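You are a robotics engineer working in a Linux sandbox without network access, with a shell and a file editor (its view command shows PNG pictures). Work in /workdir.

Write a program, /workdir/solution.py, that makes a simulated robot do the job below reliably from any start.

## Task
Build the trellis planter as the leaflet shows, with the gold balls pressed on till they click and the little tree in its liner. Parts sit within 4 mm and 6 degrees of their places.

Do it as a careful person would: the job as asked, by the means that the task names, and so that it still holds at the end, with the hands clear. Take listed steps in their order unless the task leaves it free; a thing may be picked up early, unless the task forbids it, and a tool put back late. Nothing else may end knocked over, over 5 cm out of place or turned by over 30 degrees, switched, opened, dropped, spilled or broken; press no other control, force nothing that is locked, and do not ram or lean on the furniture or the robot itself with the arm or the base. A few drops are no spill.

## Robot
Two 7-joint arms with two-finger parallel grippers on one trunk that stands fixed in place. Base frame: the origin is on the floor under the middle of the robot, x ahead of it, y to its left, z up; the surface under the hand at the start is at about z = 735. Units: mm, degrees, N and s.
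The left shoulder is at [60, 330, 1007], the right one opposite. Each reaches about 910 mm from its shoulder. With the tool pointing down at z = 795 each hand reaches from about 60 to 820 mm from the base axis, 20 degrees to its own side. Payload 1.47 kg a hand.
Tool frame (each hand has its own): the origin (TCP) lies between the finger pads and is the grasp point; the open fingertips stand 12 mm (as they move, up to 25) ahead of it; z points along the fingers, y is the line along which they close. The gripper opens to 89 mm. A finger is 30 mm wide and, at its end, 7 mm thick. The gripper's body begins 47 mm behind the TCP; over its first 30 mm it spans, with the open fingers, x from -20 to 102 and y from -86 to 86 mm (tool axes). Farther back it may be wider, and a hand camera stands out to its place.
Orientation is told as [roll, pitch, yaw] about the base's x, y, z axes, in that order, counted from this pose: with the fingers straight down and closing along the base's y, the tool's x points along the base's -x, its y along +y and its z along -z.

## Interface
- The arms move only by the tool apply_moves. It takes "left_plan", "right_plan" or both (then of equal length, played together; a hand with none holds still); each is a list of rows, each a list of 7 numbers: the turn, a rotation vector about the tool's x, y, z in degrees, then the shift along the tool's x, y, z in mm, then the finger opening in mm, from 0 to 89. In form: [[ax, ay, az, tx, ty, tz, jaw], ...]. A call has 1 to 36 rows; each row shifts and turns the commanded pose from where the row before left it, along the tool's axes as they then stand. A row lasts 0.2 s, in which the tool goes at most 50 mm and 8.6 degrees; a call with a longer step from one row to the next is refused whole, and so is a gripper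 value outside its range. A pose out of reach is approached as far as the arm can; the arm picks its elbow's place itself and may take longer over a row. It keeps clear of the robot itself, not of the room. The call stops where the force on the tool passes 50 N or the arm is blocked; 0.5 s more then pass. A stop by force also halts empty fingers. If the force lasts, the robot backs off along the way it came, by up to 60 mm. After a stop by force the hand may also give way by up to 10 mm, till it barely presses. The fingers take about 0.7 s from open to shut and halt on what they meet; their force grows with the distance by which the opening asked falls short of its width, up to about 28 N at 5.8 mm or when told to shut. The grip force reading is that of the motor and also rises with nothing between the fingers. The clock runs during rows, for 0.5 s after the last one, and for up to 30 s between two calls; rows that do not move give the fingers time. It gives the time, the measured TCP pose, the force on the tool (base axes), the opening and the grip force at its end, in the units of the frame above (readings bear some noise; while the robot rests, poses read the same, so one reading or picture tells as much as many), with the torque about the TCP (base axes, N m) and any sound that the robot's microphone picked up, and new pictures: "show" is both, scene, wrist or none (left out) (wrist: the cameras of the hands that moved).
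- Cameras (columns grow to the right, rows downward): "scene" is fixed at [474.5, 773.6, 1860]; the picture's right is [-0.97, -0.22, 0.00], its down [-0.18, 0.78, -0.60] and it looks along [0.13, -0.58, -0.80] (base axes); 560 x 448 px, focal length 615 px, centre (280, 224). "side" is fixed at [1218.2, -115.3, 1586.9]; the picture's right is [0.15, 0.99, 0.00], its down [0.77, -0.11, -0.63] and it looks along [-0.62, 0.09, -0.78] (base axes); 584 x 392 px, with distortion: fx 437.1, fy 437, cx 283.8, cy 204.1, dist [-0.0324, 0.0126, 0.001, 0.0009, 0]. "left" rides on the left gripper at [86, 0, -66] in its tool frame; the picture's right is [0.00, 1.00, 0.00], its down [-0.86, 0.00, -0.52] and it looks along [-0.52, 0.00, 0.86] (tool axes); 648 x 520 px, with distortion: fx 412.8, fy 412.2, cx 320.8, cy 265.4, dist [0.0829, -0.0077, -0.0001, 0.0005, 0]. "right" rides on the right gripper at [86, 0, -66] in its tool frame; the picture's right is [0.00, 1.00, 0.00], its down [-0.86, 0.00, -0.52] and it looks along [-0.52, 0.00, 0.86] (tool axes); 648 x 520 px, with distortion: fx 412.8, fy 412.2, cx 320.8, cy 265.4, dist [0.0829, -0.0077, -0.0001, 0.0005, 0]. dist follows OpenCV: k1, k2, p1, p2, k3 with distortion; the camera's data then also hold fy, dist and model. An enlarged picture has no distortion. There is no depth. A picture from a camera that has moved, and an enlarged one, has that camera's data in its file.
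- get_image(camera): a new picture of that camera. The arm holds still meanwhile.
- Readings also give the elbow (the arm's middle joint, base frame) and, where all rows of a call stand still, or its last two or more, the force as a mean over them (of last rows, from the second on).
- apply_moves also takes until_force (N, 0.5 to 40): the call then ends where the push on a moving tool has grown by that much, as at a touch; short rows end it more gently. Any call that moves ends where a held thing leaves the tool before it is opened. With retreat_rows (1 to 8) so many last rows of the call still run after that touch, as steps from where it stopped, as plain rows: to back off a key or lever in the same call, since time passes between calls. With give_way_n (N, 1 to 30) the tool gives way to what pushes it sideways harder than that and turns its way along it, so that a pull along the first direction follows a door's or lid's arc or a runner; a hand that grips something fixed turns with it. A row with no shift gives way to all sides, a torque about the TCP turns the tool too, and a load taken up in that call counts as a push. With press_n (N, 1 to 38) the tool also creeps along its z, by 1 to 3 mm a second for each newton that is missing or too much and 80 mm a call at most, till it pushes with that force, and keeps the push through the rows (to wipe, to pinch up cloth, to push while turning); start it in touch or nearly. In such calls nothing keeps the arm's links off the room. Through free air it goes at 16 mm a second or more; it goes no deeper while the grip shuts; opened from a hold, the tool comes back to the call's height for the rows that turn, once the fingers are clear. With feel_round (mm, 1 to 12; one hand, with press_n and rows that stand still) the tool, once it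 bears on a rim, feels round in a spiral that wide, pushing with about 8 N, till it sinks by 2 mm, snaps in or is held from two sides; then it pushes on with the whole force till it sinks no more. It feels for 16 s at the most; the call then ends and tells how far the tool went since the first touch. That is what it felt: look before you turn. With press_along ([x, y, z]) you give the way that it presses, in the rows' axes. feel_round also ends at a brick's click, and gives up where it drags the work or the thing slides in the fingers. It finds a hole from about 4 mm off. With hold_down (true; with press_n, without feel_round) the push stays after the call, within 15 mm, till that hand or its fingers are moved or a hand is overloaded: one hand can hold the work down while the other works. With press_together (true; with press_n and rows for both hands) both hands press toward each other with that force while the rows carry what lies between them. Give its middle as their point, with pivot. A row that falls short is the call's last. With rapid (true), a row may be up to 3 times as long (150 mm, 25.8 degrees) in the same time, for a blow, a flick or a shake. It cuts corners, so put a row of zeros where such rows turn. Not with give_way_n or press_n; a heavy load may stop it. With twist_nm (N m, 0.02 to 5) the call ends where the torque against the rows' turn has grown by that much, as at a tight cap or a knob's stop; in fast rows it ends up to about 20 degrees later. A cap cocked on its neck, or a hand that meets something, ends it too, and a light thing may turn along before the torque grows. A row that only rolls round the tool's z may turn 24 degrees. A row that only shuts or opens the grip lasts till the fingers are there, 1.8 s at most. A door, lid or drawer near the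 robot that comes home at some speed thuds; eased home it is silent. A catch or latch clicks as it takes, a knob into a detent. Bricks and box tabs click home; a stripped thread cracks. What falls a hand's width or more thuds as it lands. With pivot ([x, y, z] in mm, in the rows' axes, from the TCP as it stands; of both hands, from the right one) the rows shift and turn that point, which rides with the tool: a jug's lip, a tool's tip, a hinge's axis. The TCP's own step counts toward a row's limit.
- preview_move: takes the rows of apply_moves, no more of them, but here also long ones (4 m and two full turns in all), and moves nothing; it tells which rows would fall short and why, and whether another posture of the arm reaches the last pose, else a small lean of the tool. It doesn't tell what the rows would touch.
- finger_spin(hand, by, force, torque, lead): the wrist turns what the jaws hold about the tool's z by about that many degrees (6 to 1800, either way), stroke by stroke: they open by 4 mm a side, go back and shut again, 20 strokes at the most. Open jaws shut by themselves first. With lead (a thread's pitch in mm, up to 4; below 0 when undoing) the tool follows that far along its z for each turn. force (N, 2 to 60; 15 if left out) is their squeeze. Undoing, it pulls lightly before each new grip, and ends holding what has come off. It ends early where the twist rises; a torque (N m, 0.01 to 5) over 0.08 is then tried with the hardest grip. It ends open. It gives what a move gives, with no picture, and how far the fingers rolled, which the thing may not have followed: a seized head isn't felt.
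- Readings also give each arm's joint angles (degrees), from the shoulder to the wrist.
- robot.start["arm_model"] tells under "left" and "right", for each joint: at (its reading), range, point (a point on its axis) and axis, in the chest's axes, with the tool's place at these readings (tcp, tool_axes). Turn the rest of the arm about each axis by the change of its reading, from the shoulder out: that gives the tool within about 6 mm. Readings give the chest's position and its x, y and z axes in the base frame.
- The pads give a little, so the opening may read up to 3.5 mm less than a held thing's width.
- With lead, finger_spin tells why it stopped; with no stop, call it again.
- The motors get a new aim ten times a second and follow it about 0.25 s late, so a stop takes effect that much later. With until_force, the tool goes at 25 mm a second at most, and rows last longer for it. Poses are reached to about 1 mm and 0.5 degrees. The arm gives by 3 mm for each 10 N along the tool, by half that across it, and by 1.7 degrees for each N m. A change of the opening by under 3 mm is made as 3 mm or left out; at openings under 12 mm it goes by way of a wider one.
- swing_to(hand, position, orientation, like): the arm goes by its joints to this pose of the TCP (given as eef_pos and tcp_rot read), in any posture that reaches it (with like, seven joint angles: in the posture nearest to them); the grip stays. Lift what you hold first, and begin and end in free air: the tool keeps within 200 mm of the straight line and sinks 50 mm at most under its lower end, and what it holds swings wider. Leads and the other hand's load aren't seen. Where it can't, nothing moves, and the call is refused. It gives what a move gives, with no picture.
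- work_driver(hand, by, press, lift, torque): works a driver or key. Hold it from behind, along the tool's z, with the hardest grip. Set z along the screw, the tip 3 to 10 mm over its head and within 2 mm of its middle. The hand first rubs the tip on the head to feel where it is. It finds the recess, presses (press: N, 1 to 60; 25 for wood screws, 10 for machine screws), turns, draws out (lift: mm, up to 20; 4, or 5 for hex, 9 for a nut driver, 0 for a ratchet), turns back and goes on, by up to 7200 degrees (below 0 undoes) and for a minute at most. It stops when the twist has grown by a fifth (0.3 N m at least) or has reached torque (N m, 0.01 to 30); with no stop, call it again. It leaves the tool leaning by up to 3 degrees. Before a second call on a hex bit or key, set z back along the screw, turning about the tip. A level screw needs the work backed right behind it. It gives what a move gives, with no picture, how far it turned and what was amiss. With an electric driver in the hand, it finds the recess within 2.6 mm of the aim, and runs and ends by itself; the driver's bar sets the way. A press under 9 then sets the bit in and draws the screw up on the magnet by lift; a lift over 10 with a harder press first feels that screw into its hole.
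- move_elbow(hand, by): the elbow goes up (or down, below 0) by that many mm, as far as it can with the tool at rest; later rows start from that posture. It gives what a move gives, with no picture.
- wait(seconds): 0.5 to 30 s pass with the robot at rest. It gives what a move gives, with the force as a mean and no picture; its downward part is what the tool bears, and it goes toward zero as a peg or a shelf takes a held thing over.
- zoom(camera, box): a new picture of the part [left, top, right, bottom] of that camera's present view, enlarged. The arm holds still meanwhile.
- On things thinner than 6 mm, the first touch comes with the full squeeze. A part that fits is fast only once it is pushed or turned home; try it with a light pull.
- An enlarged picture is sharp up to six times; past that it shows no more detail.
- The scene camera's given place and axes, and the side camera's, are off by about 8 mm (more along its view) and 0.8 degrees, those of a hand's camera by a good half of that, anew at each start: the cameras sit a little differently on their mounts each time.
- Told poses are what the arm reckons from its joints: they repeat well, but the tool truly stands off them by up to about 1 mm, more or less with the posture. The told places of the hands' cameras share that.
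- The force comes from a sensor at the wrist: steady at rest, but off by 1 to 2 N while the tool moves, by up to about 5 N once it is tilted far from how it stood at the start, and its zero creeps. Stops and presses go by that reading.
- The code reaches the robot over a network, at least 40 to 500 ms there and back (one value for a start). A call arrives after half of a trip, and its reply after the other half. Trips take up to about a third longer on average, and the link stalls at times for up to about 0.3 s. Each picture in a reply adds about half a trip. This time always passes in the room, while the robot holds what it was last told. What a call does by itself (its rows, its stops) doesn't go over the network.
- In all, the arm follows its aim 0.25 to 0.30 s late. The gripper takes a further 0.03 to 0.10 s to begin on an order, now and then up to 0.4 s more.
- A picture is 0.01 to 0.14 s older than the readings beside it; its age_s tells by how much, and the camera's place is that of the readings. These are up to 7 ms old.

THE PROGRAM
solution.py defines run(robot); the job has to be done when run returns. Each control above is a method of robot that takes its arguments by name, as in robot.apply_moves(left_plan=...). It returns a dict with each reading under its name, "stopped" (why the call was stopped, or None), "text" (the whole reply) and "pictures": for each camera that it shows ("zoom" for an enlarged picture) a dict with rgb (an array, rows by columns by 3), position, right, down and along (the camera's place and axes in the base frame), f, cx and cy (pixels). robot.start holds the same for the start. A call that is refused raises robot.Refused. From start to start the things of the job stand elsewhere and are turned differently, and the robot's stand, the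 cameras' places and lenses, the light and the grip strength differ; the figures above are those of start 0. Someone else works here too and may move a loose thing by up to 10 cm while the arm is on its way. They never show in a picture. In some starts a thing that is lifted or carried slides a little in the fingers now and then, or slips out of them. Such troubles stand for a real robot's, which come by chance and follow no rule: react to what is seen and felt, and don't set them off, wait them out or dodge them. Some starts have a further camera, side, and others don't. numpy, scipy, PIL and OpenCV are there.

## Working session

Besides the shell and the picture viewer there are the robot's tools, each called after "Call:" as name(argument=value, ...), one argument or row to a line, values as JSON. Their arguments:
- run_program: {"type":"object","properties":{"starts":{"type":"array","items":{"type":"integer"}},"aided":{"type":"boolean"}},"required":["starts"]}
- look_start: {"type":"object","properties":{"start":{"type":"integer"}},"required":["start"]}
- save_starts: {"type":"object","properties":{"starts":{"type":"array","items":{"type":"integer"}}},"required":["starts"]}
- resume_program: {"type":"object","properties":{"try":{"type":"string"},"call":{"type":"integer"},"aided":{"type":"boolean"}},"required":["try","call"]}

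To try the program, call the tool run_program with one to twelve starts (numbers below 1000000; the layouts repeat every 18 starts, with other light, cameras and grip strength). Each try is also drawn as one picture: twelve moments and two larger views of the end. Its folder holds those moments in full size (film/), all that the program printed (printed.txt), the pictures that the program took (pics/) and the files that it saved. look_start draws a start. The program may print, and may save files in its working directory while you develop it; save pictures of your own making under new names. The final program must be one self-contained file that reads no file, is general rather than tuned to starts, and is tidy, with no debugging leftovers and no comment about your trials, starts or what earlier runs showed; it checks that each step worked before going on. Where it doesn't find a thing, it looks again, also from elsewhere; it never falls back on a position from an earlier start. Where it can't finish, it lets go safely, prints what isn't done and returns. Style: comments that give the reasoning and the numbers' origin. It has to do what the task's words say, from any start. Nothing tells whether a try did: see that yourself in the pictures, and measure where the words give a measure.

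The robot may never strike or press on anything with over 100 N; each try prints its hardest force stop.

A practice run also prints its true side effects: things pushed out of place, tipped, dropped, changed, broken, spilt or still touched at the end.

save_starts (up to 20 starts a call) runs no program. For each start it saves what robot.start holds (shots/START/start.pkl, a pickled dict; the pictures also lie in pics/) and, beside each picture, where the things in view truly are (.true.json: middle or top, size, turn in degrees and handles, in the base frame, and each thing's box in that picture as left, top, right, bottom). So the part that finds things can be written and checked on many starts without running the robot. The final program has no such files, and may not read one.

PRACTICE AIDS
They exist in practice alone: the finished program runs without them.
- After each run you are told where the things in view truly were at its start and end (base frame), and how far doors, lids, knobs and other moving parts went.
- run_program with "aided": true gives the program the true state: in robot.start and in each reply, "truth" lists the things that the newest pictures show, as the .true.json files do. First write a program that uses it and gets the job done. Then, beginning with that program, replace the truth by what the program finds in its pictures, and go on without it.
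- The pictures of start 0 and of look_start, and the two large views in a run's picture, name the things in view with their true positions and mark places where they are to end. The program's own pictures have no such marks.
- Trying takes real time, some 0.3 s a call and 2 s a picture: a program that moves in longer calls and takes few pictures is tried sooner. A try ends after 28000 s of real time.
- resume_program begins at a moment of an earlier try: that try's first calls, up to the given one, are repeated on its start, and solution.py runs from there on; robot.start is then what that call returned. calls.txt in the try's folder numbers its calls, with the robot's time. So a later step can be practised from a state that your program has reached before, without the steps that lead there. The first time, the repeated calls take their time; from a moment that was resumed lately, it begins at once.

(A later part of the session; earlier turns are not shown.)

View /tmp/a.png

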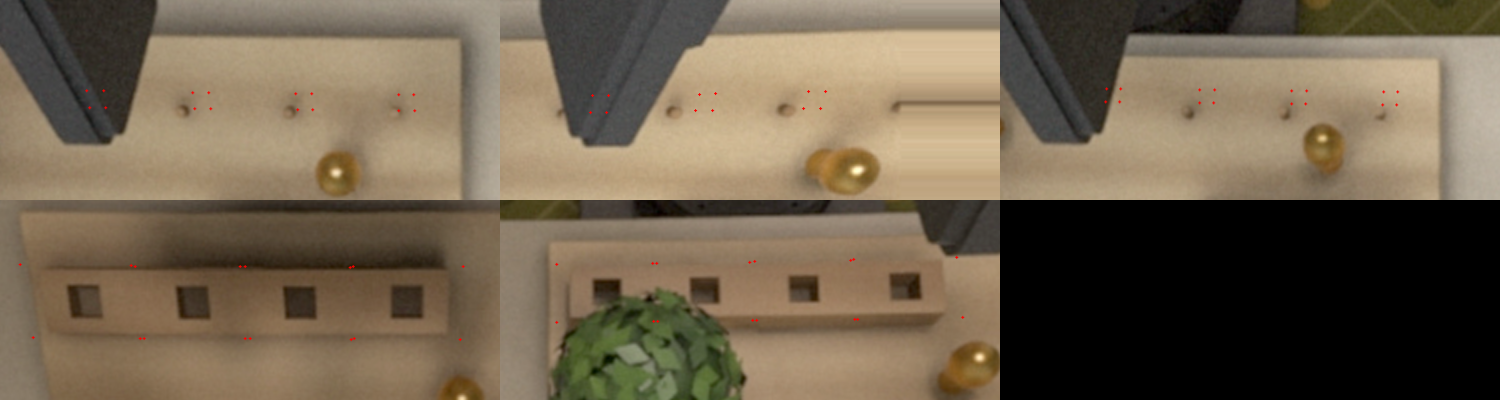

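```bash
cd /workdir && wc -l src/*.py dev/*.py && cat src/10_geometry.py src/20_arm.py
```

```text
    94 src/10_geometry.py
   188 src/20_arm.py
   301 src/30_parts.py
   318 src/40_plan.py
   335 src/50_vision.py
   124 src/60_find.py
   432 src/70_job.py
    12 dev/cal.py
    22 dev/dbg.py
    46 dev/drops.py
     5 dev/ed.py
    71 dev/exp1.py
    14 dev/exp2.py
    27 dev/fake.py
    64 dev/hooks.py
    31 dev/lib0.py
    37 dev/lib1.py
    12 dev/mont.py
    43 dev/off.py
     6 dev/show.py
    15 dev/summ.py
    20 dev/t.py
    10 dev/t10.py
    14 dev/t11.py
    16 dev/t12.py
     8 dev/t13.py
    10 dev/t14.py
    18 dev/t15.py
    13 dev/t16.py
    23 dev/t17.py
     8 dev/t2.py
    24 dev/t3.py
    19 dev/t4.py
    25 dev/t5.py
    25 dev/t6.py
    36 dev/t7.py
    12 dev/t8.py
    12 dev/t9.py
    69 dev/v0.py
  2559 total
import copy
import itertools

import cv2
import numpy as np
from scipy import ndimage, optimize
from scipy.spatial.transform import Rotation

# --------------------------------------------------------------------------
# Poses (4 x 4 matrices, mm and degrees)
# --------------------------------------------------------------------------

UP = np.array([0.0, 0.0, 1.0])


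def pose(position=(0, 0, 0), turn=(0, 0, 0)):
    """The pose with this position and this rotation vector."""
    T = np.eye(4)
    T[:3, :3] = cv2.Rodrigues(np.radians(np.array(turn, float)))[0]
    T[:3, 3] = position
    return T


def spin(angle):
    return pose(turn=(0, 0, angle))


def inverse(T):
    out = np.eye(4)
    out[:3, :3] = T[:3, :3].T
    out[:3, 3] = -T[:3, :3].T @ T[:3, 3]
    return out


def carry(T, points):
    return np.asarray(points, float) @ T[:3, :3].T + T[:3, 3]


def shifted(T, by):
    out = T.copy()
    out[:3, 3] += by
    return out


def turned(T, turn, about):
    """T turned by a rotation vector about a point, both in T's parent frame."""
    return pose(about, turn) @ shifted(T, -np.asarray(about, float))


def turn_between(A, B):
    """The rotation vector, in the parent frame, that turns A's axes into B's."""
    return Rotation.from_matrix(B[:3, :3] @ A[:3, :3].T).as_rotvec(degrees=True)


def length(v):
    return float(np.linalg.norm(v))


def unit(v):
    v = np.asarray(v, float)
    return v / np.maximum(np.linalg.norm(v, axis=-1, keepdims=True), 1e-9)


def angle(a, b):
    return float(np.degrees(np.arccos(np.clip(unit(a) @ unit(b), -1, 1))))


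def heading(v):
    return float(np.degrees(np.arctan2(v[1], v[0])))


def wrapped(a, period=360):
    return (a + period / 2) % period - period / 2


def lean_to(axis):
    """The shortest rotation vector that turns the vertical into this axis."""
    return unit([-axis[1], axis[0], 0]) * angle(UP, axis)


def levelled(T):
    """T with its z axis set upright."""
    return turned(T, -lean_to(T[:3, 2]), T[:3, 3])


FINGERS_DOWN = np.diag([-1.0, 1.0, -1.0, 1.0])   # the tool at roll, pitch, yaw 0


def tool_pose(position, yaw, tilt=0.0, roll=0.0):
    """A tool pose from the robot's angles; tilt (its pitch) turns about the closing line."""
    return (pose(position, (0, 0, yaw)) @ pose(turn=(0, tilt, 0))
            @ pose(turn=(roll, 0, 0)) @ FINGERS_DOWN)


# --------------------------------------------------------------------------
# The arms
# --------------------------------------------------------------------------

# Link lengths, worked out from the joint points of robot.start["arm_model"].
UPPER_ARM, FOREARM, WRIST_OFFSET, HAND_LENGTH = 297.7, 351.2, 76.0, 247.0
STRETCH = 641.0         # shoulder to wrist; 8 mm short of the straight arm
WIDE_OPEN = 89.0
STILL = [0.0] * 6
CAMERA = pose((86, 0, -66), (0, -31.15, 0)) @ spin(90)   # as told, in the tool frame


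class Trouble(Exception):
    """A step did not work out; the message says what was seen or felt."""


class Slipped(Trouble):
    """The hand no longer holds its part."""


def camera_at(position, yaw, tilt):
    """The tool pose that puts the hand's camera there; at a tilt of 31 it looks straight down."""
    return tool_pose(position, yaw, tilt) @ pose(-CAMERA[:3, 3])


def fingertip(opening):
    """How far the tips stand ahead of the TCP: they swing on 55 mm links from 12 to 25 mm."""
    return float(np.sqrt(55.0 ** 2 - (opening / 2 - 9.0) ** 2)) - 30.0


class Arm:
    """One arm with its hand and camera. Both arms share one dict of the newest readings."""

    def __init__(self, robot, name, readings):
        self.robot, self.name, self.readings = robot, name, readings
        self.side = 1 if name == "left" else -1
        self.shoulder = (np.array(readings["arm_model"][name]["point"][0]) @ readings["chest axes"]
                         + readings["chest position"])
        self.ready = tool_pose(self.shoulder + [500, 70 * self.side, 80], 180)
        self.rest = self.ready          # later a pose from which it watches the planter
        self.jaw = WIDE_OPEN
        self.camera = CAMERA            # replaced by the calibration
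        self.cast = np.zeros(3)         # the camera's colour cast, likewise
        self.bias = np.zeros(3)         # makes the two arms agree on where the base is
        self.heard = ""

    def reading(self, what):
        return self.readings[f"{self.name}_{what}"]

    @property
    def tool(self):
        roll, pitch, yaw = self.reading("tcp_rot")
        return tool_pose(self.reading("eef_pos") + self.bias, yaw, pitch, roll)

    @property
    def force(self):
        return np.array(self.reading("contact_force"), float)

    @property
    def width(self):
        return float(self.reading("width"))

    @property
    def rests(self):
        return length((self.tool - self.rest)[:3, 3]) < 5

    def posture(self, T):
        """With the elbow up: stretch, bend of the wrist, roll of the hand, wrist and elbow."""
        along = T[:3, 2]
        flange = T[:3, 3] - HAND_LENGTH * along
        fore = unit(flange - self.shoulder)
        for _ in range(3):
            outward = unit(fore - (fore @ along) * along)
            wrist = flange - WRIST_OFFSET * outward
            stretch = length(wrist - self.shoulder)
            line = (wrist - self.shoulder) / stretch
            a = min((stretch ** 2 + UPPER_ARM ** 2 - FOREARM ** 2) / (2 * stretch), UPPER_ARM)
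            elbow = (self.shoulder + a * line
                     + np.sqrt(UPPER_ARM ** 2 - a * a) * unit(UP - line[2] * line))
            fore = unit(wrist - elbow)
        bend = angle(fore, along) * np.sign(outward @ (line + UP))
        return stretch, bend, heading(outward @ T[:3, :3]), wrist, elbow

    def strain(self, T):
        """0 for an easy pose, rising toward the arm's limits, infinite beyond them."""
        stretch, bend, roll, _, _ = self.posture(T)
        # A straight wrist is singular, and the last joint ends at 175 degrees.
        if not 230 < stretch < STRETCH or not 20 < bend < 125 or abs(roll) > 150:
            return np.inf
        return (max(stretch - 610, 0) / 25 + max(35 - bend, 0) / 15
                + max(abs(roll) - 120, 0) / 30)

    def within_reach(self, T):
        """T, drawn toward the shoulder as far as the arm needs."""
        for _ in range(4):
            excess = self.posture(T)[0] - STRETCH
            if excess <= 0:
                break
            T = shifted(T, unit((self.shoulder - T[:3, 3]) * [1, 1, 0]) * (1.2 * excess + 1))
        return T

    def sweep(self, A, B):
        """Poses from A to B, with the hand rolling round the way that its last joint allows."""
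        ends = []
        for T in (A, B):
            lean = lean_to(-T[:3, 2])
            yaw = heading(-(pose(turn=-lean) @ T)[:3, 0])
            near = heading(T[:3, 3] - self.shoulder) + 180 + self.posture(T)[2]
            ends.append(np.r_[T[:3, 3], lean, near + wrapped(yaw - near)])
        change = ends[1] - ends[0]
        count = int(max(length(change[:3]) / 30, length(change[3:]) / 7.5)) + 1
        steps = (ends[0] + change * (i + 1) / count for i in range(count))
        return [pose(s[:3], s[3:6]) @ spin(s[6]) @ FINGERS_DOWN for s in steps]

    def follow(self, path, step=45.0, settle=2, **options):
        """Go through these poses, at most step mm a row. Tells why it stopped, or None.

        The rows count from the measured pose, so each move also mends what the last one missed.
        """
        rows, start = [], self.tool
        for goal in path:
            turn, shift = turn_between(start, goal), goal[:3, 3] - start[:3, 3]
            count = int(max(length(shift) / step, length(turn) / 8.4)) + 1
            for _ in range(count):
                axes = start[:3, :3]
                rows.append([*(turn @ axes / count).tolist(), *(shift @ axes / count).tolist()])
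                start = shifted(turned(start, turn / count, start[:3, 3]), shift / count)
        rows += [STILL] * settle
        for first in range(0, len(rows), 36):      # a call takes 36 rows
            stopped = self.play(rows[first:first + 36], **options)
            if stopped:
                return stopped
        return None

    def play(self, rows, **options):
        plan = {f"{self.name}_plan": [[*row, self.jaw] for row in rows]}
        reply = self.robot.apply_moves(**plan, **options)
        self.readings.update(reply)
        self.heard += reply.get("heard") or ""
        if "left the tool" in (reply["stopped"] or ""):
            raise Slipped("the part slipped out of the fingers")
        return reply["stopped"]

    def go(self, T, **options):
        return self.follow([T], **options)

    def travel(self, path, **options):
        """Follow a path that should be free, and check that the tool got to its end."""
        stopped = self.follow(path, **options)
        if not stopped and 2.5 < length((path[-1] - self.tool)[:3, 3]) < 25:
            stopped = self.go(path[-1], step=5, until_force=5)
        if stopped or length((path[-1] - self.tool)[:3, 3]) > 4:
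            raise Trouble(f"the {self.name} arm did not arrive: {stopped or 'it fell short'}")

    def set_jaw(self, opening):
        self.jaw = float(opening)
        self.play([STILL])

    @property
    def wound_up(self):
        """Whether the shoulder has flipped over, as it may when the elbow passes straight above it.

        The elbow is then just where it would be otherwise, but the first joint is near its end.
        """
        joints = self.reading("joint angles")
        return abs(joints[0]) > 100 or abs(joints[2]) > 100

    def get_ready(self):
        """Swing to the ready pose, with the elbow up and all joints in mid range."""
        if self.tool[2, 3] < self.ready[2, 3] - 20:     # a swing may sag by 50 mm
            self.go(self.within_reach(shifted(self.tool, UP * (self.ready - self.tool)[2, 3])))
        self.readings.update(self.robot.swing_to(
            hand=self.name, position=(self.ready[:3, 3] - self.bias).tolist(),
            orientation=[0, 0, 180], like=[0, 10, 0, 90, 0, 80, 0]))

    def look(self, around=None):
        """A picture from this hand, once it has come to rest; enlarged round some points if given."""
        self.readings.update(self.robot.wait(seconds=0.5))
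        if around is None:
            return View(self.robot.get_image(camera=self.name)["pictures"][self.name], self)
        whole = View(self.robot.start["pictures"][self.name], self)
        pixels = np.clip(whole.project(around), 0, whole.size)
        half = whole.size / 2 * np.clip((np.ptp(pixels, axis=0) / whole.size).max(), 0.25, 1)
        middle = np.clip((pixels.min(0) + pixels.max(0)) / 2, half, whole.size - half)
        corners = [round(c) for c in (*(middle - half), *(middle + half))]
        return View(self.robot.zoom(camera=self.name, box=corners)["pictures"]["zoom"], self)
```

```bash
cd /workdir && cat src/30_parts.py
```

```text
# --------------------------------------------------------------------------
# The kit. Sizes were measured in close-ups from the calibrated hand cameras.
# A part's frame has its origin in the middle of its foot and z along its axis;
# the base's lies in the middle of its top.
# --------------------------------------------------------------------------

CORNER = 58.0                       # sockets, pins and rim holes, from the middle
CORNERS = [(CORNER * a, CORNER * b) for a in (1, -1) for b in (1, -1)]
BASE_HALF, BASE_THICK, SOCKET_HALF = 74.0, 22.0, 7.3
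POST_HALF, TENON, POST_TOP, PIN_TOP = 10.5, 16.0, 116.0, 136.0
PANEL_HALF, PANEL_FACE, PANEL_TOP = 51.0, 2.3, 98.0
RIM_HALF, RIM_INNER, RIM_THICK = 72.0, 49.0, 9.0
BALL_RADIUS, BALL_MIDDLE, NECK_RADIUS = 12.0, 21.0, 7.7
LINER_RADIUS, LINER_FOOT, LINER_FLOOR, LINER_TOP = 44.3, 41.8, 4.5, 120.0
POT_RADIUS, POT_TOP, TRUNK_RADIUS, CROWN_RADIUS, CROWN_MIDDLE = 38.8, 95.5, 6.0, 28.0, 190.0
BOARD_HALF, BOARD_THICK, RACK_TOP = (175.0, 360.0), 10.0, 16.0      # the board that the kit is laid out on
WALL_TOP = POST_TOP - TENON         # where the rim lies, above the base


def box(middle, half):
    return "box", np.array(middle, float), np.array(half, float)


def drum(radius, low, high):
    return "drum", np.array([0, 0, (low + high) / 2]), np.array([radius, (high - low) / 2])


def globe(radius, height):
    return "globe", np.array([0, 0, height], float), np.array([radius], float)


RIM_BAR, BAR_HALF = (RIM_HALF + RIM_INNER) / 2, (RIM_HALF - RIM_INNER) / 2
SOLIDS = {
    "base": [box((0, 0, -BASE_THICK / 2), (BASE_HALF, BASE_HALF, BASE_THICK / 2))],
    "post": [box((0, 0, TENON + WALL_TOP / 2), (POST_HALF, POST_HALF, WALL_TOP / 2)),
             drum(3.5, 0, PIN_TOP)],
    "panel": [box((0, 0, PANEL_TOP / 2), (PANEL_HALF, PANEL_FACE, PANEL_TOP / 2))],
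    "rim": [box((x * RIM_BAR, y * RIM_BAR, RIM_THICK / 2),
                (BAR_HALF if x else RIM_HALF, BAR_HALF if y else RIM_HALF, RIM_THICK / 2))
            for x, y in ((1, 0), (-1, 0), (0, 1), (0, -1))],
    "ball": [globe(BALL_RADIUS, BALL_MIDDLE), drum(NECK_RADIUS, 0, 12)],
    "liner": [drum(LINER_RADIUS, 0, LINER_TOP)],
    "tree": [drum(POT_RADIUS, 0, POT_TOP + 6), drum(TRUNK_RADIUS, 0, CROWN_MIDDLE),
             globe(CROWN_RADIUS, CROWN_MIDDLE)],
    "board": [box((0, 0, -BOARD_THICK / 2), (*BOARD_HALF, BOARD_THICK / 2))],
    "pegs": [box((-145, y, 5), (4, 4, 5)) for y in (175, 227, 279, 331)],   # in the board's frame
    "post rack": [box((0, 0, RACK_TOP / 2), (17, 27, RACK_TOP / 2))],
    "panel rack": [box((0, 0, RACK_TOP / 2), (60, 9.5, RACK_TOP / 2))],
    "rim rack": [box((0, y, -7), (76, 5, 7)) for y in (-36, 36)],
}
EXTENT = {kind: max(length(middle) + length(half) for _, middle, half in solids)
          for kind, solids in SOLIDS.items()}

# Where each kind goes, in the base's frame, in the leaflet's order.
SEATS = {
    "post": [pose((x, y, -TENON)) for x, y in CORNERS],
    "panel": [spin(a) @ pose((0, CORNER, 0)) for a in (0, 90, 180, 270)],
    "rim": [pose((0, 0, WALL_TOP))],
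    "ball": [pose((x, y, WALL_TOP + RIM_THICK)) for x, y in CORNERS],
    "liner": [pose()],
    "tree": [pose((0, 0, LINER_FLOOR))],
}
# Turns about its axis that leave a part the same (round ones: the steps that are tried).
SAME_AFTER = {"post": 90, "panel": 180, "rim": 90, "ball": 30, "liner": 45, "tree": 30}
# Height above its seat at which a part first meets the planter.
ENTRY = {"post": TENON, "panel": WALL_TOP, "rim": PIN_TOP - POST_TOP,
         "ball": PIN_TOP - POST_TOP - RIM_THICK, "liner": WALL_TOP + RIM_THICK,
         "tree": LINER_TOP - LINER_FLOOR}


def lying(tilt, middle, height):
    return pose((0, 0, height), (tilt, 0, 0)) @ pose((0, 0, -middle))


LYING = {"post": lying(90, TENON + WALL_TOP / 2, POST_HALF), "ball": lying(79, BALL_MIDDLE, BALL_RADIUS),
         "liner": lying(89, 60, LINER_RADIUS - 1), "tree": lying(89, 80, POT_RADIUS)}


def middle_of(kind, T):
    """The middle of a part's main body."""
    return carry(T, SOLIDS[kind][0][1] * UP)


def tumbled(kind, T, by):
    """T with the part turned over its own y axis, about its middle."""
    return T @ turned(np.eye(4), (0, by, 0), middle_of(kind, np.eye(4)))


class Thing:
    def __init__(self, kind, T):
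        self.kind, self.pose = kind, T
        self.seat = None        # its pose in the base's frame, once it is built in
        self.clicked = False    # for a ball: whether it has been pressed home

    @property
    def position(self):
        return self.pose[:3, 3]

    @property
    def tilt(self):
        return angle(self.pose[:3, 2], UP)

    @property
    def fallen(self):
        return self.tilt > 30

    def distance(self, points):
        """From each point to the thing's surface, negative inside."""
        local = carry(inverse(self.pose), points)
        nearest = np.inf
        for shape, middle, half in SOLIDS[self.kind]:
            q = local - middle
            if shape == "drum":
                q = np.stack([np.hypot(q[..., 0], q[..., 1]), q[..., 2]], -1)
            elif shape == "globe":
                q = np.linalg.norm(q, axis=-1, keepdims=True)
            q = np.abs(q) - half
            nearest = np.minimum(nearest, np.linalg.norm(np.maximum(q, 0), axis=-1)
                                 + np.minimum(q.max(-1), 0))
        return nearest


def beads(a, b, radius, count):
    """A string of spheres (x, y, z, radius) from a to b."""
    return np.c_[np.linspace(a, b, count), np.full(count, float(radius))]


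def posed(poses, spheres):
    """The spheres carried to each of the poses."""
    return np.array([np.c_[carry(T, spheres[:, :3]), spheres[:, 3]] for T in poses])


def part_spheres(kind):
    """Spheres that cover a carried part."""
    if kind == "post":
        return beads((0, 0, 10), (0, 0, 122), 14, 8)
    if kind == "panel":
        return np.vstack([beads((-47, 0, z), (47, 0, z), 6, 10) for z in (4, 26, 48, 70, 92)])
    if kind == "rim":
        return np.vstack([beads(*carry(spin(a), [(-66, y, 4.5), (66, y, 4.5)]), 7, 12)
                          for a in (0, 90, 180, 270) for y in (55, 66)])
    if kind == "ball":
        return np.array([[0, 0, BALL_MIDDLE, BALL_RADIUS], [0, 0, 7, 9]])
    radius, top = (LINER_RADIUS, LINER_TOP) if kind == "liner" else (POT_RADIUS, POT_TOP)
    wall = [beads(*carry(spin(a), [(radius - 9, 0, 9), (radius - 9, 0, top - 9)]), 11, 4)
            for a in range(0, 360, 30)]
    crown = [[0, 0, CROWN_MIDDLE, CROWN_RADIUS]] if kind == "tree" else []
    return np.vstack(wall + [[0, 0, 26, 28]] + crown)


def hand_spheres(opening):
    """Spheres that cover the fingers, and those that cover the rest of the hand.

    The sizes are the told ones, filled in from pictures that one hand took of the other.
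    """
    tip, y = fingertip(opening), opening / 2
    finger = np.vstack(
        [beads((-12, y + 3.5, tip - z), (12, y + 3.5, tip - z), 3.6, 6) for z in (3.3, 9, 18, 30)]
        + [beads((-5, y + 8, tip - z), (5, y + 8, tip - z), 7, 2) for z in (17, 28)])
    link = beads((0, y + 12, tip - 43), (0, 0.73 * y + 42, tip - 68 - 0.27 * y), 13, 4)
    rest = np.vstack([link, beads((0, 14, -72), (0, 30, -72), 29, 2), [[0, 20, -115, 38]]])
    middle = np.vstack([[[88, 0, -82, 21], [58, 0, -105, 14], [-38, 0, -98, 28]],   # camera, block
                        beads((0, 0, -155), (0, 0, -250), 44, 3)])
    mirror = np.array([1, -1, 1, 1])
    return np.vstack([finger, finger * mirror]), np.vstack([rest, rest * mirror, middle])


# --------------------------------------------------------------------------
# Ways to hold the parts. They are as deep as the surroundings allow, to outlast a slide.
# The tool may tilt about its closing line: the pads still lie flat on the part, and the
# arm reaches some 4 mm farther for each degree.
# --------------------------------------------------------------------------

# The jaws' opening while holding, before taking and after letting go.
JAWS = {"post": (21, 33, 30), "panel": (4.6, 25, 14), "rim": (23, 33, 32), "ball": (24, 38, 33),
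        "liner": (6, 20, 12), "trunk": (12, 36, 30), "crown": (52, WIDE_OPEN, WIDE_OPEN)}
ALL_ROUND, QUARTERS, HALVES = range(0, 360, 15), range(0, 360, 90), (0, 180)


class Grip:
    """The tool's pose in the part's frame. point lies between the pads, depth mm behind the tips."""

    def __init__(self, jaws, point, yaw, tilt, depth, aside=0.0, frame=np.eye(4)):
        self.width, self.opening, self.release = JAWS[jaws]
        self.pose = frame @ tool_pose(point, yaw, tilt) @ pose((aside, 0, depth - fingertip(self.width)))
        self.point, self.depth = carry(frame, point), depth
        self.nudge = np.eye(4)      # how the part is moved, in its own frame, as it is taken
        self.cost = (36 - depth) / 2.5

    def nudged(self, nudge, opening):
        other = copy.copy(self)
        other.nudge, other.opening = nudge, opening
        other.cost += 1 + length(carry(nudge, self.point) - self.point) / 10
        return other


def tilts(most, least=0, step=10):
    return [t for t in range(-most, most + 1, step) if abs(t) >= least]


def depth_for(below, slant, aside=0.0):
    """The grip depth at which a slanted fingertip's lower corner is this far below the grip point."""
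    slant = np.radians(abs(slant))
    return (below - (15 - abs(aside)) * np.sin(slant)) / np.cos(slant)


def post_grips(post):
    if not post.fallen:
        return [Grip("post", (0, 0, POST_TOP - 24), yaw, tilt, 17)
                for yaw in QUARTERS for tilt in tilts(40)]
    # A fallen part is held slantwise, so that the hand is above it both now and once it stands.
    grips = [Grip("post", (0, 0, POST_TOP - down), yaw, tilt, depth)
             for down in (24, 50, 76) for yaw in QUARTERS for tilt in tilts(120, 20)
             for depth in (17, depth_for(POST_HALF - 3, 90 - abs(tilt))) if depth > -3]
    hand, itself = hand_spheres(JAWS["post"][0])[1], Thing("post", np.eye(4))
    return [grip for grip in grips
            if (itself.distance(carry(grip.pose, hand[:, :3])) > hand[:, 3] + 3).all()]


def panel_grips(panel):
    if panel.fallen:
        return [pinch for grip in panel_edge_grips() for pinch in pinches(panel, grip)]
    grips = [Grip("panel", (0, 0, PANEL_TOP - 28), yaw, tilt, 17)
             for yaw in HALVES for tilt in tilts(40)]
    if panel.tilt < 8:
        # In its slot (6.2 wide, 16 deep) a panel rocks by 5.5 degrees: 30 mm more reach.
        for grip, rock in itertools.product(list(grips), (-5.5, 5.5)):
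            nudge = inverse(panel.pose) @ levelled(panel.pose) @ turned(np.eye(4), (rock, 0, 0), 8 * UP)
            grips.append(grip.nudged(nudge, max(25, 14 + 2 * abs(carry(nudge, PANEL_TOP * UP)[1]))))
    return grips


def panel_edge_grips():
    """Grips on all four edges and corners of a panel."""
    for way in range(0, 360, 45):
        frame = tumbled("panel", np.eye(4), way)
        frame[:3, 3] = (UP + frame[:3, 2].round()) * (PANEL_HALF, 0, PANEL_TOP / 2)
        for along, yaw, depth in itertools.product(
                [0] if way % 90 else (0, -15, 15, -30, 30), HALVES, (36, 22, 15, 11, 7)):
            yield Grip("panel", (along, 0, 0), yaw, 0, depth, frame=frame)


def pinches(panel, grip):
    """The grip, and steeper versions of it for a panel that lies nearly flat.

    The hand is too thick to come in level. It puts one fingertip under a raised edge instead
    and shuts; as it rises, the panel swings into line with the pads.
    """
    yield grip
    upward = np.sign((panel.pose @ grip.pose)[2, 1])
    edge = fingertip(grip.width) - grip.depth
    for steeper in (10, 20, 30, 37, 44) if grip.depth < 25 else ():
        opening = 13 + grip.depth * np.tan(np.radians(steeper))
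        tool = (grip.pose @ pose((0, 0, edge), (upward * steeper, 0, 0))
                @ pose((0, upward * (opening / 2 - 5.5), -edge)))   # 3 mm under the edge
        yield grip.nudged(tool @ inverse(grip.pose), opening)


def rim_grips(rim):
    """Across the middle of a bar. The shallow grip is for a rim that lies flat on the board."""
    grips = [Grip("rim", (0, RIM_BAR, RIM_THICK / 2), yaw, tilt, depth_for(below, tilt), frame=spin(bar))
             for bar in QUARTERS for yaw in HALVES
             for below, most in ((15, 40), (3, 20)) for tilt in tilts(most, step=5)]
    # Beside the strips that the rim lies on there is no room for a finger till it is slid over.
    return grips + [grip.nudged(pose(by * unit(grip.point * [1, 1, 0])), grip.opening)
                    for grip in grips for by in (9, 22) if rim.tilt < 5]


def ball_grips(ball):
    if not ball.fallen:     # the shallow grip is for a ball that stands beside the board
        return [Grip("ball", (0, 0, BALL_MIDDLE), yaw, tilt,
                     depth_for(below, tilt, 2 * np.sign(tilt)), 2 * np.sign(tilt))
                for yaw in ALL_ROUND for below, most in ((18.5, 40), (9, 10)) for tilt in tilts(most)]
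    # From above, clear of the neck, and near the pads' lower corner, which must clear the table.
    above = inverse(ball.pose) @ pose(middle_of("ball", ball.pose), (0, 0, heading(ball.pose[:3, 2])))
    asides = {tilt: np.sign(tilt) * np.clip(0.3 * (abs(tilt) - 17), 0, 6) for tilt in tilts(40)}
    return [Grip("ball", (0, 0, 0), yaw, tilt, depth_for(BALL_RADIUS - 2, tilt, aside), aside, above)
            for yaw in ALL_ROUND if abs(wrapped(yaw, 180)) <= 30 for tilt, aside in asides.items()]


def liner_grips(liner):
    """It is as wide as the open jaws, so it is held by its wall, which bows by 3 mm across a pad."""
    if liner.fallen:        # one corner of the pads reaches into its mouth
        return [Grip("liner", (0, LINER_RADIUS - 2, LINER_TOP - 17), yaw, tilt, 0, 15 * np.sign(tilt), spin(at))
                for at in ALL_ROUND for yaw in HALVES for tilt in tilts(50, 40, 5)]
    # The shallow grip stays above the planter's rim.
    return [Grip("liner", (0, LINER_RADIUS - 3, LINER_TOP - depth), yaw, tilt, depth, frame=spin(at))
            for at in ALL_ROUND for yaw in HALVES
            for depth, most in ((9, 30), (4, 0)) for tilt in tilts(most)]


def tree_grips(tree):
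    if tree.fallen:         # by the trunk, close to the pot's weight
        return [Grip("trunk", (0, 0, POT_TOP + 31), yaw, tilt, 12)
                for yaw in ALL_ROUND for tilt in tilts(80, 60)]
    # It hangs straight from its crown, and the hand stays clear of the planter.
    return [Grip("crown", (0, 0, CROWN_MIDDLE), yaw, tilt, 22) for yaw in ALL_ROUND for tilt in tilts(40)]


GRIPS = {"post": post_grips, "panel": panel_grips, "rim": rim_grips,
         "ball": ball_grips, "liner": liner_grips, "tree": tree_grips}
```

```bash
cd /workdir && cat src/40_plan.py
```

```text
# --------------------------------------------------------------------------
# Keeping clear of things
# --------------------------------------------------------------------------

SLIDE = 18.0        # how far a part may slide down in the fingers unnoticed
HOVER = SLIDE + 6   # a carried part is looked at this far above where it first touches


class Bench:
    """What is known to stand on the table, and how to move among it."""

    def __init__(self):
        self.things = []
        self.base = None
        self.table = 735.0      # as told; measured once the board is found
        self.failed = []        # tool poses at which taking a part led to trouble
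        self.front = 0.0        # the x at which the table begins, likewise

    def add(self, kind, T):
        self.things.append(Thing(kind, T))
        return self.things[-1]

    def others(self, *skip):
        return [thing for thing in self.things if thing not in skip]

    def support(self, point):
        """The height of the flat surface under a point."""
        flats = self.all("board") + self.all("base")
        return max([self.table] + [flat.position[2] for flat in flats
                                   if flat.distance([*point[:2], flat.position[2] - 1]) < 0])

    def occupied(self, kind, T, skip=None, overlap=5.5):
        """Whether the spheres of a part at this pose reach that far into the base or another part."""
        spheres = posed([T], part_spheres(kind))[0]
        return any((thing.distance(spheres[:, :3]) - spheres[:, 3]).min() < -overlap
                   for thing in self.others(skip) if thing.kind == "base" or thing.kind in SEATS)

    def all(self, kind):
        return [thing for thing in self.things if thing.kind == kind]

    def loose(self, kind):
        return [thing for thing in self.all(kind) if thing.seat is None]

    def built(self):
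        return [thing for thing in self.things if thing.seat is not None]

    def free_seats(self, kind):
        taken = [thing.seat[:3, 3] for thing in self.all(kind) if thing.seat is not None]
        return [seat for seat in SEATS[kind] if all(length(seat[:3, 3] - p) > 10 for p in taken)]

    def missing(self, kind):
        return len(SEATS[kind]) - len(self.all(kind))

    @property
    def complete(self):
        return not any(map(self.missing, SEATS))

    def free_spots(self, thing, rest):
        """Poses for a thing that rests like this: where it is, then in roomy places on the board."""
        board, here = self.all("board")[0], middle_of(thing.kind, thing.pose)
        rest = shifted(rest, middle_of(thing.kind, rest) * [-1, -1, 0])
        spheres = posed([rest], part_spheres(thing.kind))[0]
        # The nearest strip is too close to the table's edge, and the farthest is hard to reach.
        grid = itertools.product(range(-95, 70, 30), range(-300, 301, 30))
        points = np.vstack([[*here[:2], self.support(here)],
                            carry(board.pose, [(x, y, 0) for x, y in grid])])
        room = np.min([(other.distance(points[:, None] + spheres[:, :3]) - spheres[:, 3]).min(1)
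                       for other in self.others(thing, board)], 0)
        merit = np.minimum(room, 50) - 0.1 * np.linalg.norm(points - here, axis=1)
        free = room > 12
        reach = (np.hypot(*spheres[:, :2].T) + spheres[:, 3]).max()
        level = len({self.support(point) for point in ring(here, reach, 12)}) == 1
        free[0], merit[0] = free[0] and level and thing.fallen, np.inf
        for _ in range(4):
            if free.any():
                spot = points[free][merit[free].argmax()]
                yield shifted(rest, spot)
                free &= np.linalg.norm(points - spot, axis=1) > 70

    def stopovers(self, thing):
        """Places to put a thing down and take it anew, in groups ever farther from upright."""
        kind = thing.kind
        if kind == "panel":     # held by a corner, it turns by a quarter from one slot to the next
            racks = sorted(self.all("panel rack"), key=lambda rack: length(rack.position))
            poses = [[shifted(tumbled(kind, rack.pose, turn), UP * (PANEL_HALF - PANEL_TOP / 2) * (turn % 180 > 0))
                      for rack in racks for turn in turns] for turns in ([0], [90, 270], [180])]
            return [[Place(T, RACK_TOP, 180) for T in group if not self.occupied(kind, T, thing, 0)]
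                    for group in poses]
        standing = [Place(T, 0, SAME_AFTER[kind]) for T in self.free_spots(thing, np.eye(4))
                    if kind != "post"]      # its foot is too small
        if kind not in LYING or not thing.fallen:
            return [standing]
        # It is laid down with the same side up, but pointing elsewhere.
        roll = 90 - heading(thing.pose[2, :2])
        rest = LYING[kind] @ spin(roll - wrapped(roll, 90) if kind == "post" else roll)
        spots = [self.free_spots(thing, spin(yaw) @ rest) for yaw in (0, 180, 45, 135, 225, 315)]
        return [standing, [Place(T, 0, 360) for choice in itertools.zip_longest(*spots)
                           for T in choice if T is not None]]

    def gaps(self, spheres, skip=None):
        """How far each sphere is from the nearest thing; exact up to 20 mm."""
        middles, radii = spheres[..., :3], spheres[..., 3]
        nearest = middles[..., 2] - self.table
        for thing in self.others(skip):
            offsets = middles - thing.position
            near = np.einsum("...i,...i", offsets, offsets) < (EXTENT[thing.kind] + radii + 20) ** 2
            if near.any():
                nearest[near] = np.minimum(nearest[near], thing.distance(middles[near]))
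        return nearest - radii

    def room(self, arm, poses, opening, skip=None):
        """The least gap round the hand at these poses. Fingers are known best: the rest counts 4 less."""
        fingers, hand = arm_spheres(arm, poses, opening)
        return min(self.gaps(fingers, skip).min(), self.gaps(hand, skip).min() - 4)

    def route(self, arm, goal, load=None):
        """Poses that lead to goal, rising only where something is in the way.

        load is the carried thing and its pose in the tool's frame. It is kept low, so that
        it would not fall far. An empty hand crosses at the height of the higher end.
        """
        start = arm.tool

        def gap(path):
            spheres = list(arm_spheres(arm, path, max(arm.jaw, arm.width)))
            if load:
                part = posed([T @ load[1] for T in path], part_spheres(load[0].kind))
                spheres += [part, part - [0, 0, SLIDE, 0]]
            return self.gaps(np.concatenate(spheres, axis=1), load and load[0]).min(1)

        at_ends = gap([start, goal]) - 1

        def lack(path, least=-np.inf):
            """15 mm are wanted all along, except near the ends, where the work itself is closer."""
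            away = [[length((T - end)[:2, 3]) + length(turn_between(T, end)) for end in (start, goal)]
                    for T in path]
            return np.minimum(15, (at_ends.clip(least, 8) + 0.2 * np.array(away)).min(1)) - gap(path)

        def raised(path, heights):
            return [arm.within_reach(shifted(T, UP * (z - T[2, 3]))) for T, z in zip(path, heights)]

        lowest = (min if load else max)(start[2, 3], goal[2, 3])
        if not self.complete:       # a part that was not found may stand anywhere
            lowest = max(lowest, self.table + (270 if load else 190))
        best, best_lack = None, np.inf
        straight = [start] + arm.sweep(start, goal)
        for back in (0, 80, 160):       # what is too tall to get over is passed on the near side
            bow = back * np.sin(np.linspace(0, np.pi, len(straight)))
            track = np.array([shifted(T, (-b, 0, 0)) for T, b in zip(straight, bow)])
            heights = np.full(len(track), lowest)
            low = np.arange(len(track))
            while len(low) and heights[low[0]] < self.table + 520:
                low = low[lack(raised(track[low], heights[low]), 3) > 0]
                heights[low] += 15
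            heights[[0, -1]] = np.maximum(heights[[0, -1]], [start[2, 3], goal[2, 3]])
            # Up once and down once, each a step ahead of need, since the lagging arm cuts corners.
            heights = ndimage.maximum_filter1d(np.minimum(
                np.maximum.accumulate(heights), np.maximum.accumulate(heights[::-1])[::-1]), 3)
            stations = raised(track, heights)
            stations = [start, stations[0], *stations, stations[-1], goal]
            path = [T for A, B in zip(stations, stations[1:]) for T in arm.sweep(A, B)]
            if lack(path).max() < best_lack:
                best, best_lack = path, lack(path).max()
            if best_lack < 2:
                break
        if best_lack > 8:
            raise Trouble("no clear way for the arm")
        return best


def arm_spheres(arm, poses, opening):
    """For each tool pose: the fingers' spheres, and those of hand and forearm."""
    fingers, hand = (posed(poses, spheres) for spheres in hand_spheres(opening))
    forearms = [beads(*arm.posture(T)[3:], 55, 6) for T in poses]
    return fingers, np.concatenate([hand, forearms], axis=1)


class Place:
    """A pose for a part. It is lowered in from entry mm, and may be turned in steps of period."""

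    def __init__(self, T, entry, period, is_seat=False):
        self.pose, self.entry, self.period, self.is_seat = T, entry, period, is_seat


def slant(T):
    """How far the fingers point away from straight down."""
    return angle(-T[:3, 2], UP)


class Plan:
    """Which arm takes which thing how, and to which place."""

    def __init__(self, arm, thing, grip, place):
        self.arm, self.thing, self.grip, self.place = arm, thing, grip, place
        self.held = inverse(grip.pose)      # the part in the tool's frame
        self.way_in = self.way_out = self.goal = None
        first, last = slant(self.pick), slant(place.pose @ grip.pose)
        self.cost = grip.cost + (first / 35) ** 2 + (last / 35) ** 2 if first < 66 and last < 86 else np.inf

    @property
    def pick(self):
        return self.thing.pose @ self.grip.nudge @ self.grip.pose

    @property
    def lifted(self):
        """The tool's pose once the part hangs free."""
        part = self.thing.pose @ self.grip.nudge
        before, after = posed([self.thing.pose, part], part_spheres(self.thing.kind))[..., 2].min(1)
        return shifted(self.pick, (30 + max(before - after, 0)) * (UP if self.thing.fallen else part[:3, 2]))


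class Planner:
    """Weighs the ways to move parts, for the bench as it now stands."""

    def __init__(self, bench, arms):
        self.bench, self.arms = bench, arms
        self.weighed = {}       # many plans share a tool pose

    def access(self, plan, T, opening, rise):
        """What it costs to work at T and up to rise above it, and the best way in or out.

        The way, straight up or back along the fingers, always lies in the plane of the pads.
        """
        arm, key = plan.arm, (plan.arm.name, opening, (T.round(2) + 0.0).tobytes())
        if key not in self.weighed:
            strain = max(arm.strain(T), arm.strain(shifted(T, UP * rise)))
            room, best = 0.5, None
            for way in (-T[:3, 2], unit(UP - T[2, 1] * T[:3, 1])):
                if strain < np.inf and room < 12:
                    poses = [shifted(T, UP * h) for h in np.linspace(0, rise, 2 + int(rise / 30))]
                    poses += [shifted(T, way * d) for d in (12, 25, 45, 70)]
                    here = min(self.bench.room(arm, poses, opening, plan.thing), 12)
                    if here > room:
                        room, best = here, way
                if plan.thing.kind in ("liner", "tree") or slant(T) < 2:    # these may overhang it
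                    break
            self.weighed[key] = (np.inf if best is None else strain + (12 - room) / 6), best
        return self.weighed[key]

    def choose_turn(self, plan):
        """Of the turns that the place allows, take the easiest. Returns its cost."""
        arm, place, grasp = plan.arm, plan.place, inverse(plan.held)
        # Round parts are counted from the grip, so that many plans share their tool poses.
        first = -heading((place.pose @ grasp)[:3, 1]) if place.period < 90 else 0
        least = np.inf
        for turn in range(0, 360, place.period):
            goal = turned(place.pose, UP * (first + turn), middle_of(plan.thing.kind, place.pose))
            cost, way = self.access(plan, goal @ grasp, plan.grip.release, place.entry + 10)
            if cost < least and plan.thing.fallen:      # the wrist must last through the righting
                between = arm.sweep(plan.lifted, shifted(goal @ grasp, UP * (place.entry + HOVER)))
                cost += min(max(arm.strain(arm.within_reach(T)) for T in between[::3]), 12) / 2
            if cost < least:
                least, plan.goal, plan.way_out = cost, goal, way
        return least

    def best_plan(self, thing, place):
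        """The easiest way to bring a thing to a place, or None."""
        plans = [Plan(arm, thing, grip, place) for grip in GRIPS[thing.kind](thing) for arm in self.arms]
        best, least = None, np.inf
        for plan in sorted(plans, key=lambda plan: plan.cost):
            if plan.cost < least:
                cost, plan.way_in = self.access(plan, plan.pick, plan.grip.opening, 20)
                plan.cost += cost + 3 * sum(
                    length((T - plan.pick)[:3, 3]) + length(turn_between(T, plan.pick)) < 15
                    for T in self.bench.failed)
            if plan.cost < least:
                plan.cost += plan.arm.strain(plan.lifted) / 2 + self.choose_turn(plan)
            if plan.cost < least:
                best, least = plan, plan.cost
        return best

    def seat_plans(self, thing):
        """For each free seat, the plan that builds the thing in there, or None."""
        kind, base = thing.kind, self.bench.base
        # Fallen round parts are held by the very fingertips only, so they are first stood up.
        too_loose = kind in ("ball", "liner") and thing.fallen
        return [None if too_loose else
                self.best_plan(thing, Place(base.pose @ seat, ENTRY[kind], SAME_AFTER[kind], True))
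                for seat in self.bench.free_seats(kind)]

    def stopover(self, thing, groups=3):
        """A plan that puts a thing where new grips or the other hand get it to a seat; or None."""
        for nearer, places in enumerate(self.bench.stopovers(thing)[:groups]):
            for plan in filter(None, (self.best_plan(thing, place) for place in places)):
                before, thing.pose = thing.pose, plan.goal
                leads_on = any(self.seat_plans(thing)) or self.stopover(thing, nearer)
                thing.pose = before
                if leads_on:
                    return plan
        return None

    def next_plan(self, kind):
        """The next move for a kind of part: to a free seat, else to a stopover."""
        things = self.bench.loose(kind)
        table = [self.seat_plans(thing) for thing in things]
        # Parts are paired with seats as a whole, so that none is left with a seat it can't reach.
        pairings = [[row[j] for row, j in zip(table, order)]
                    for order in itertools.permutations(range(len(table[0])))]
        plans = min(pairings, key=lambda plans: sum(plan.cost if plan else 99 for plan in plans))
        if not any(plans):
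            plans = [self.stopover(thing) for thing in things]
        if not any(plans):
            raise Trouble(f"neither hand can take a {kind} from where it is")
        return min(filter(None, plans), key=lambda plan: plan.cost)

    def pressing_pose(self, ball):
        """The arm, and its pose, that best sets the shut fingertips flat on top of a ball."""
        options = []
        for arm, yaw, tilt in itertools.product(self.arms, range(0, 360, 15), range(-12, 13, 4)):
            T = tool_pose(middle_of("ball", ball.pose), yaw, tilt) @ pose((0, 0, -BALL_RADIUS - fingertip(0)))
            detour = length((T - arm.tool)[:3, 3]) / 300 + length(turn_between(T, arm.tool)) / 300
            options.append((arm.strain(shifted(T, 12 * UP)) + (tilt / 6) ** 2 + detour, arm, T))
        cost, arm, T = min(options, key=lambda option: option[0])
        if cost == np.inf:
            raise Trouble("neither hand reaches the top of a ball")
        return arm, T
```

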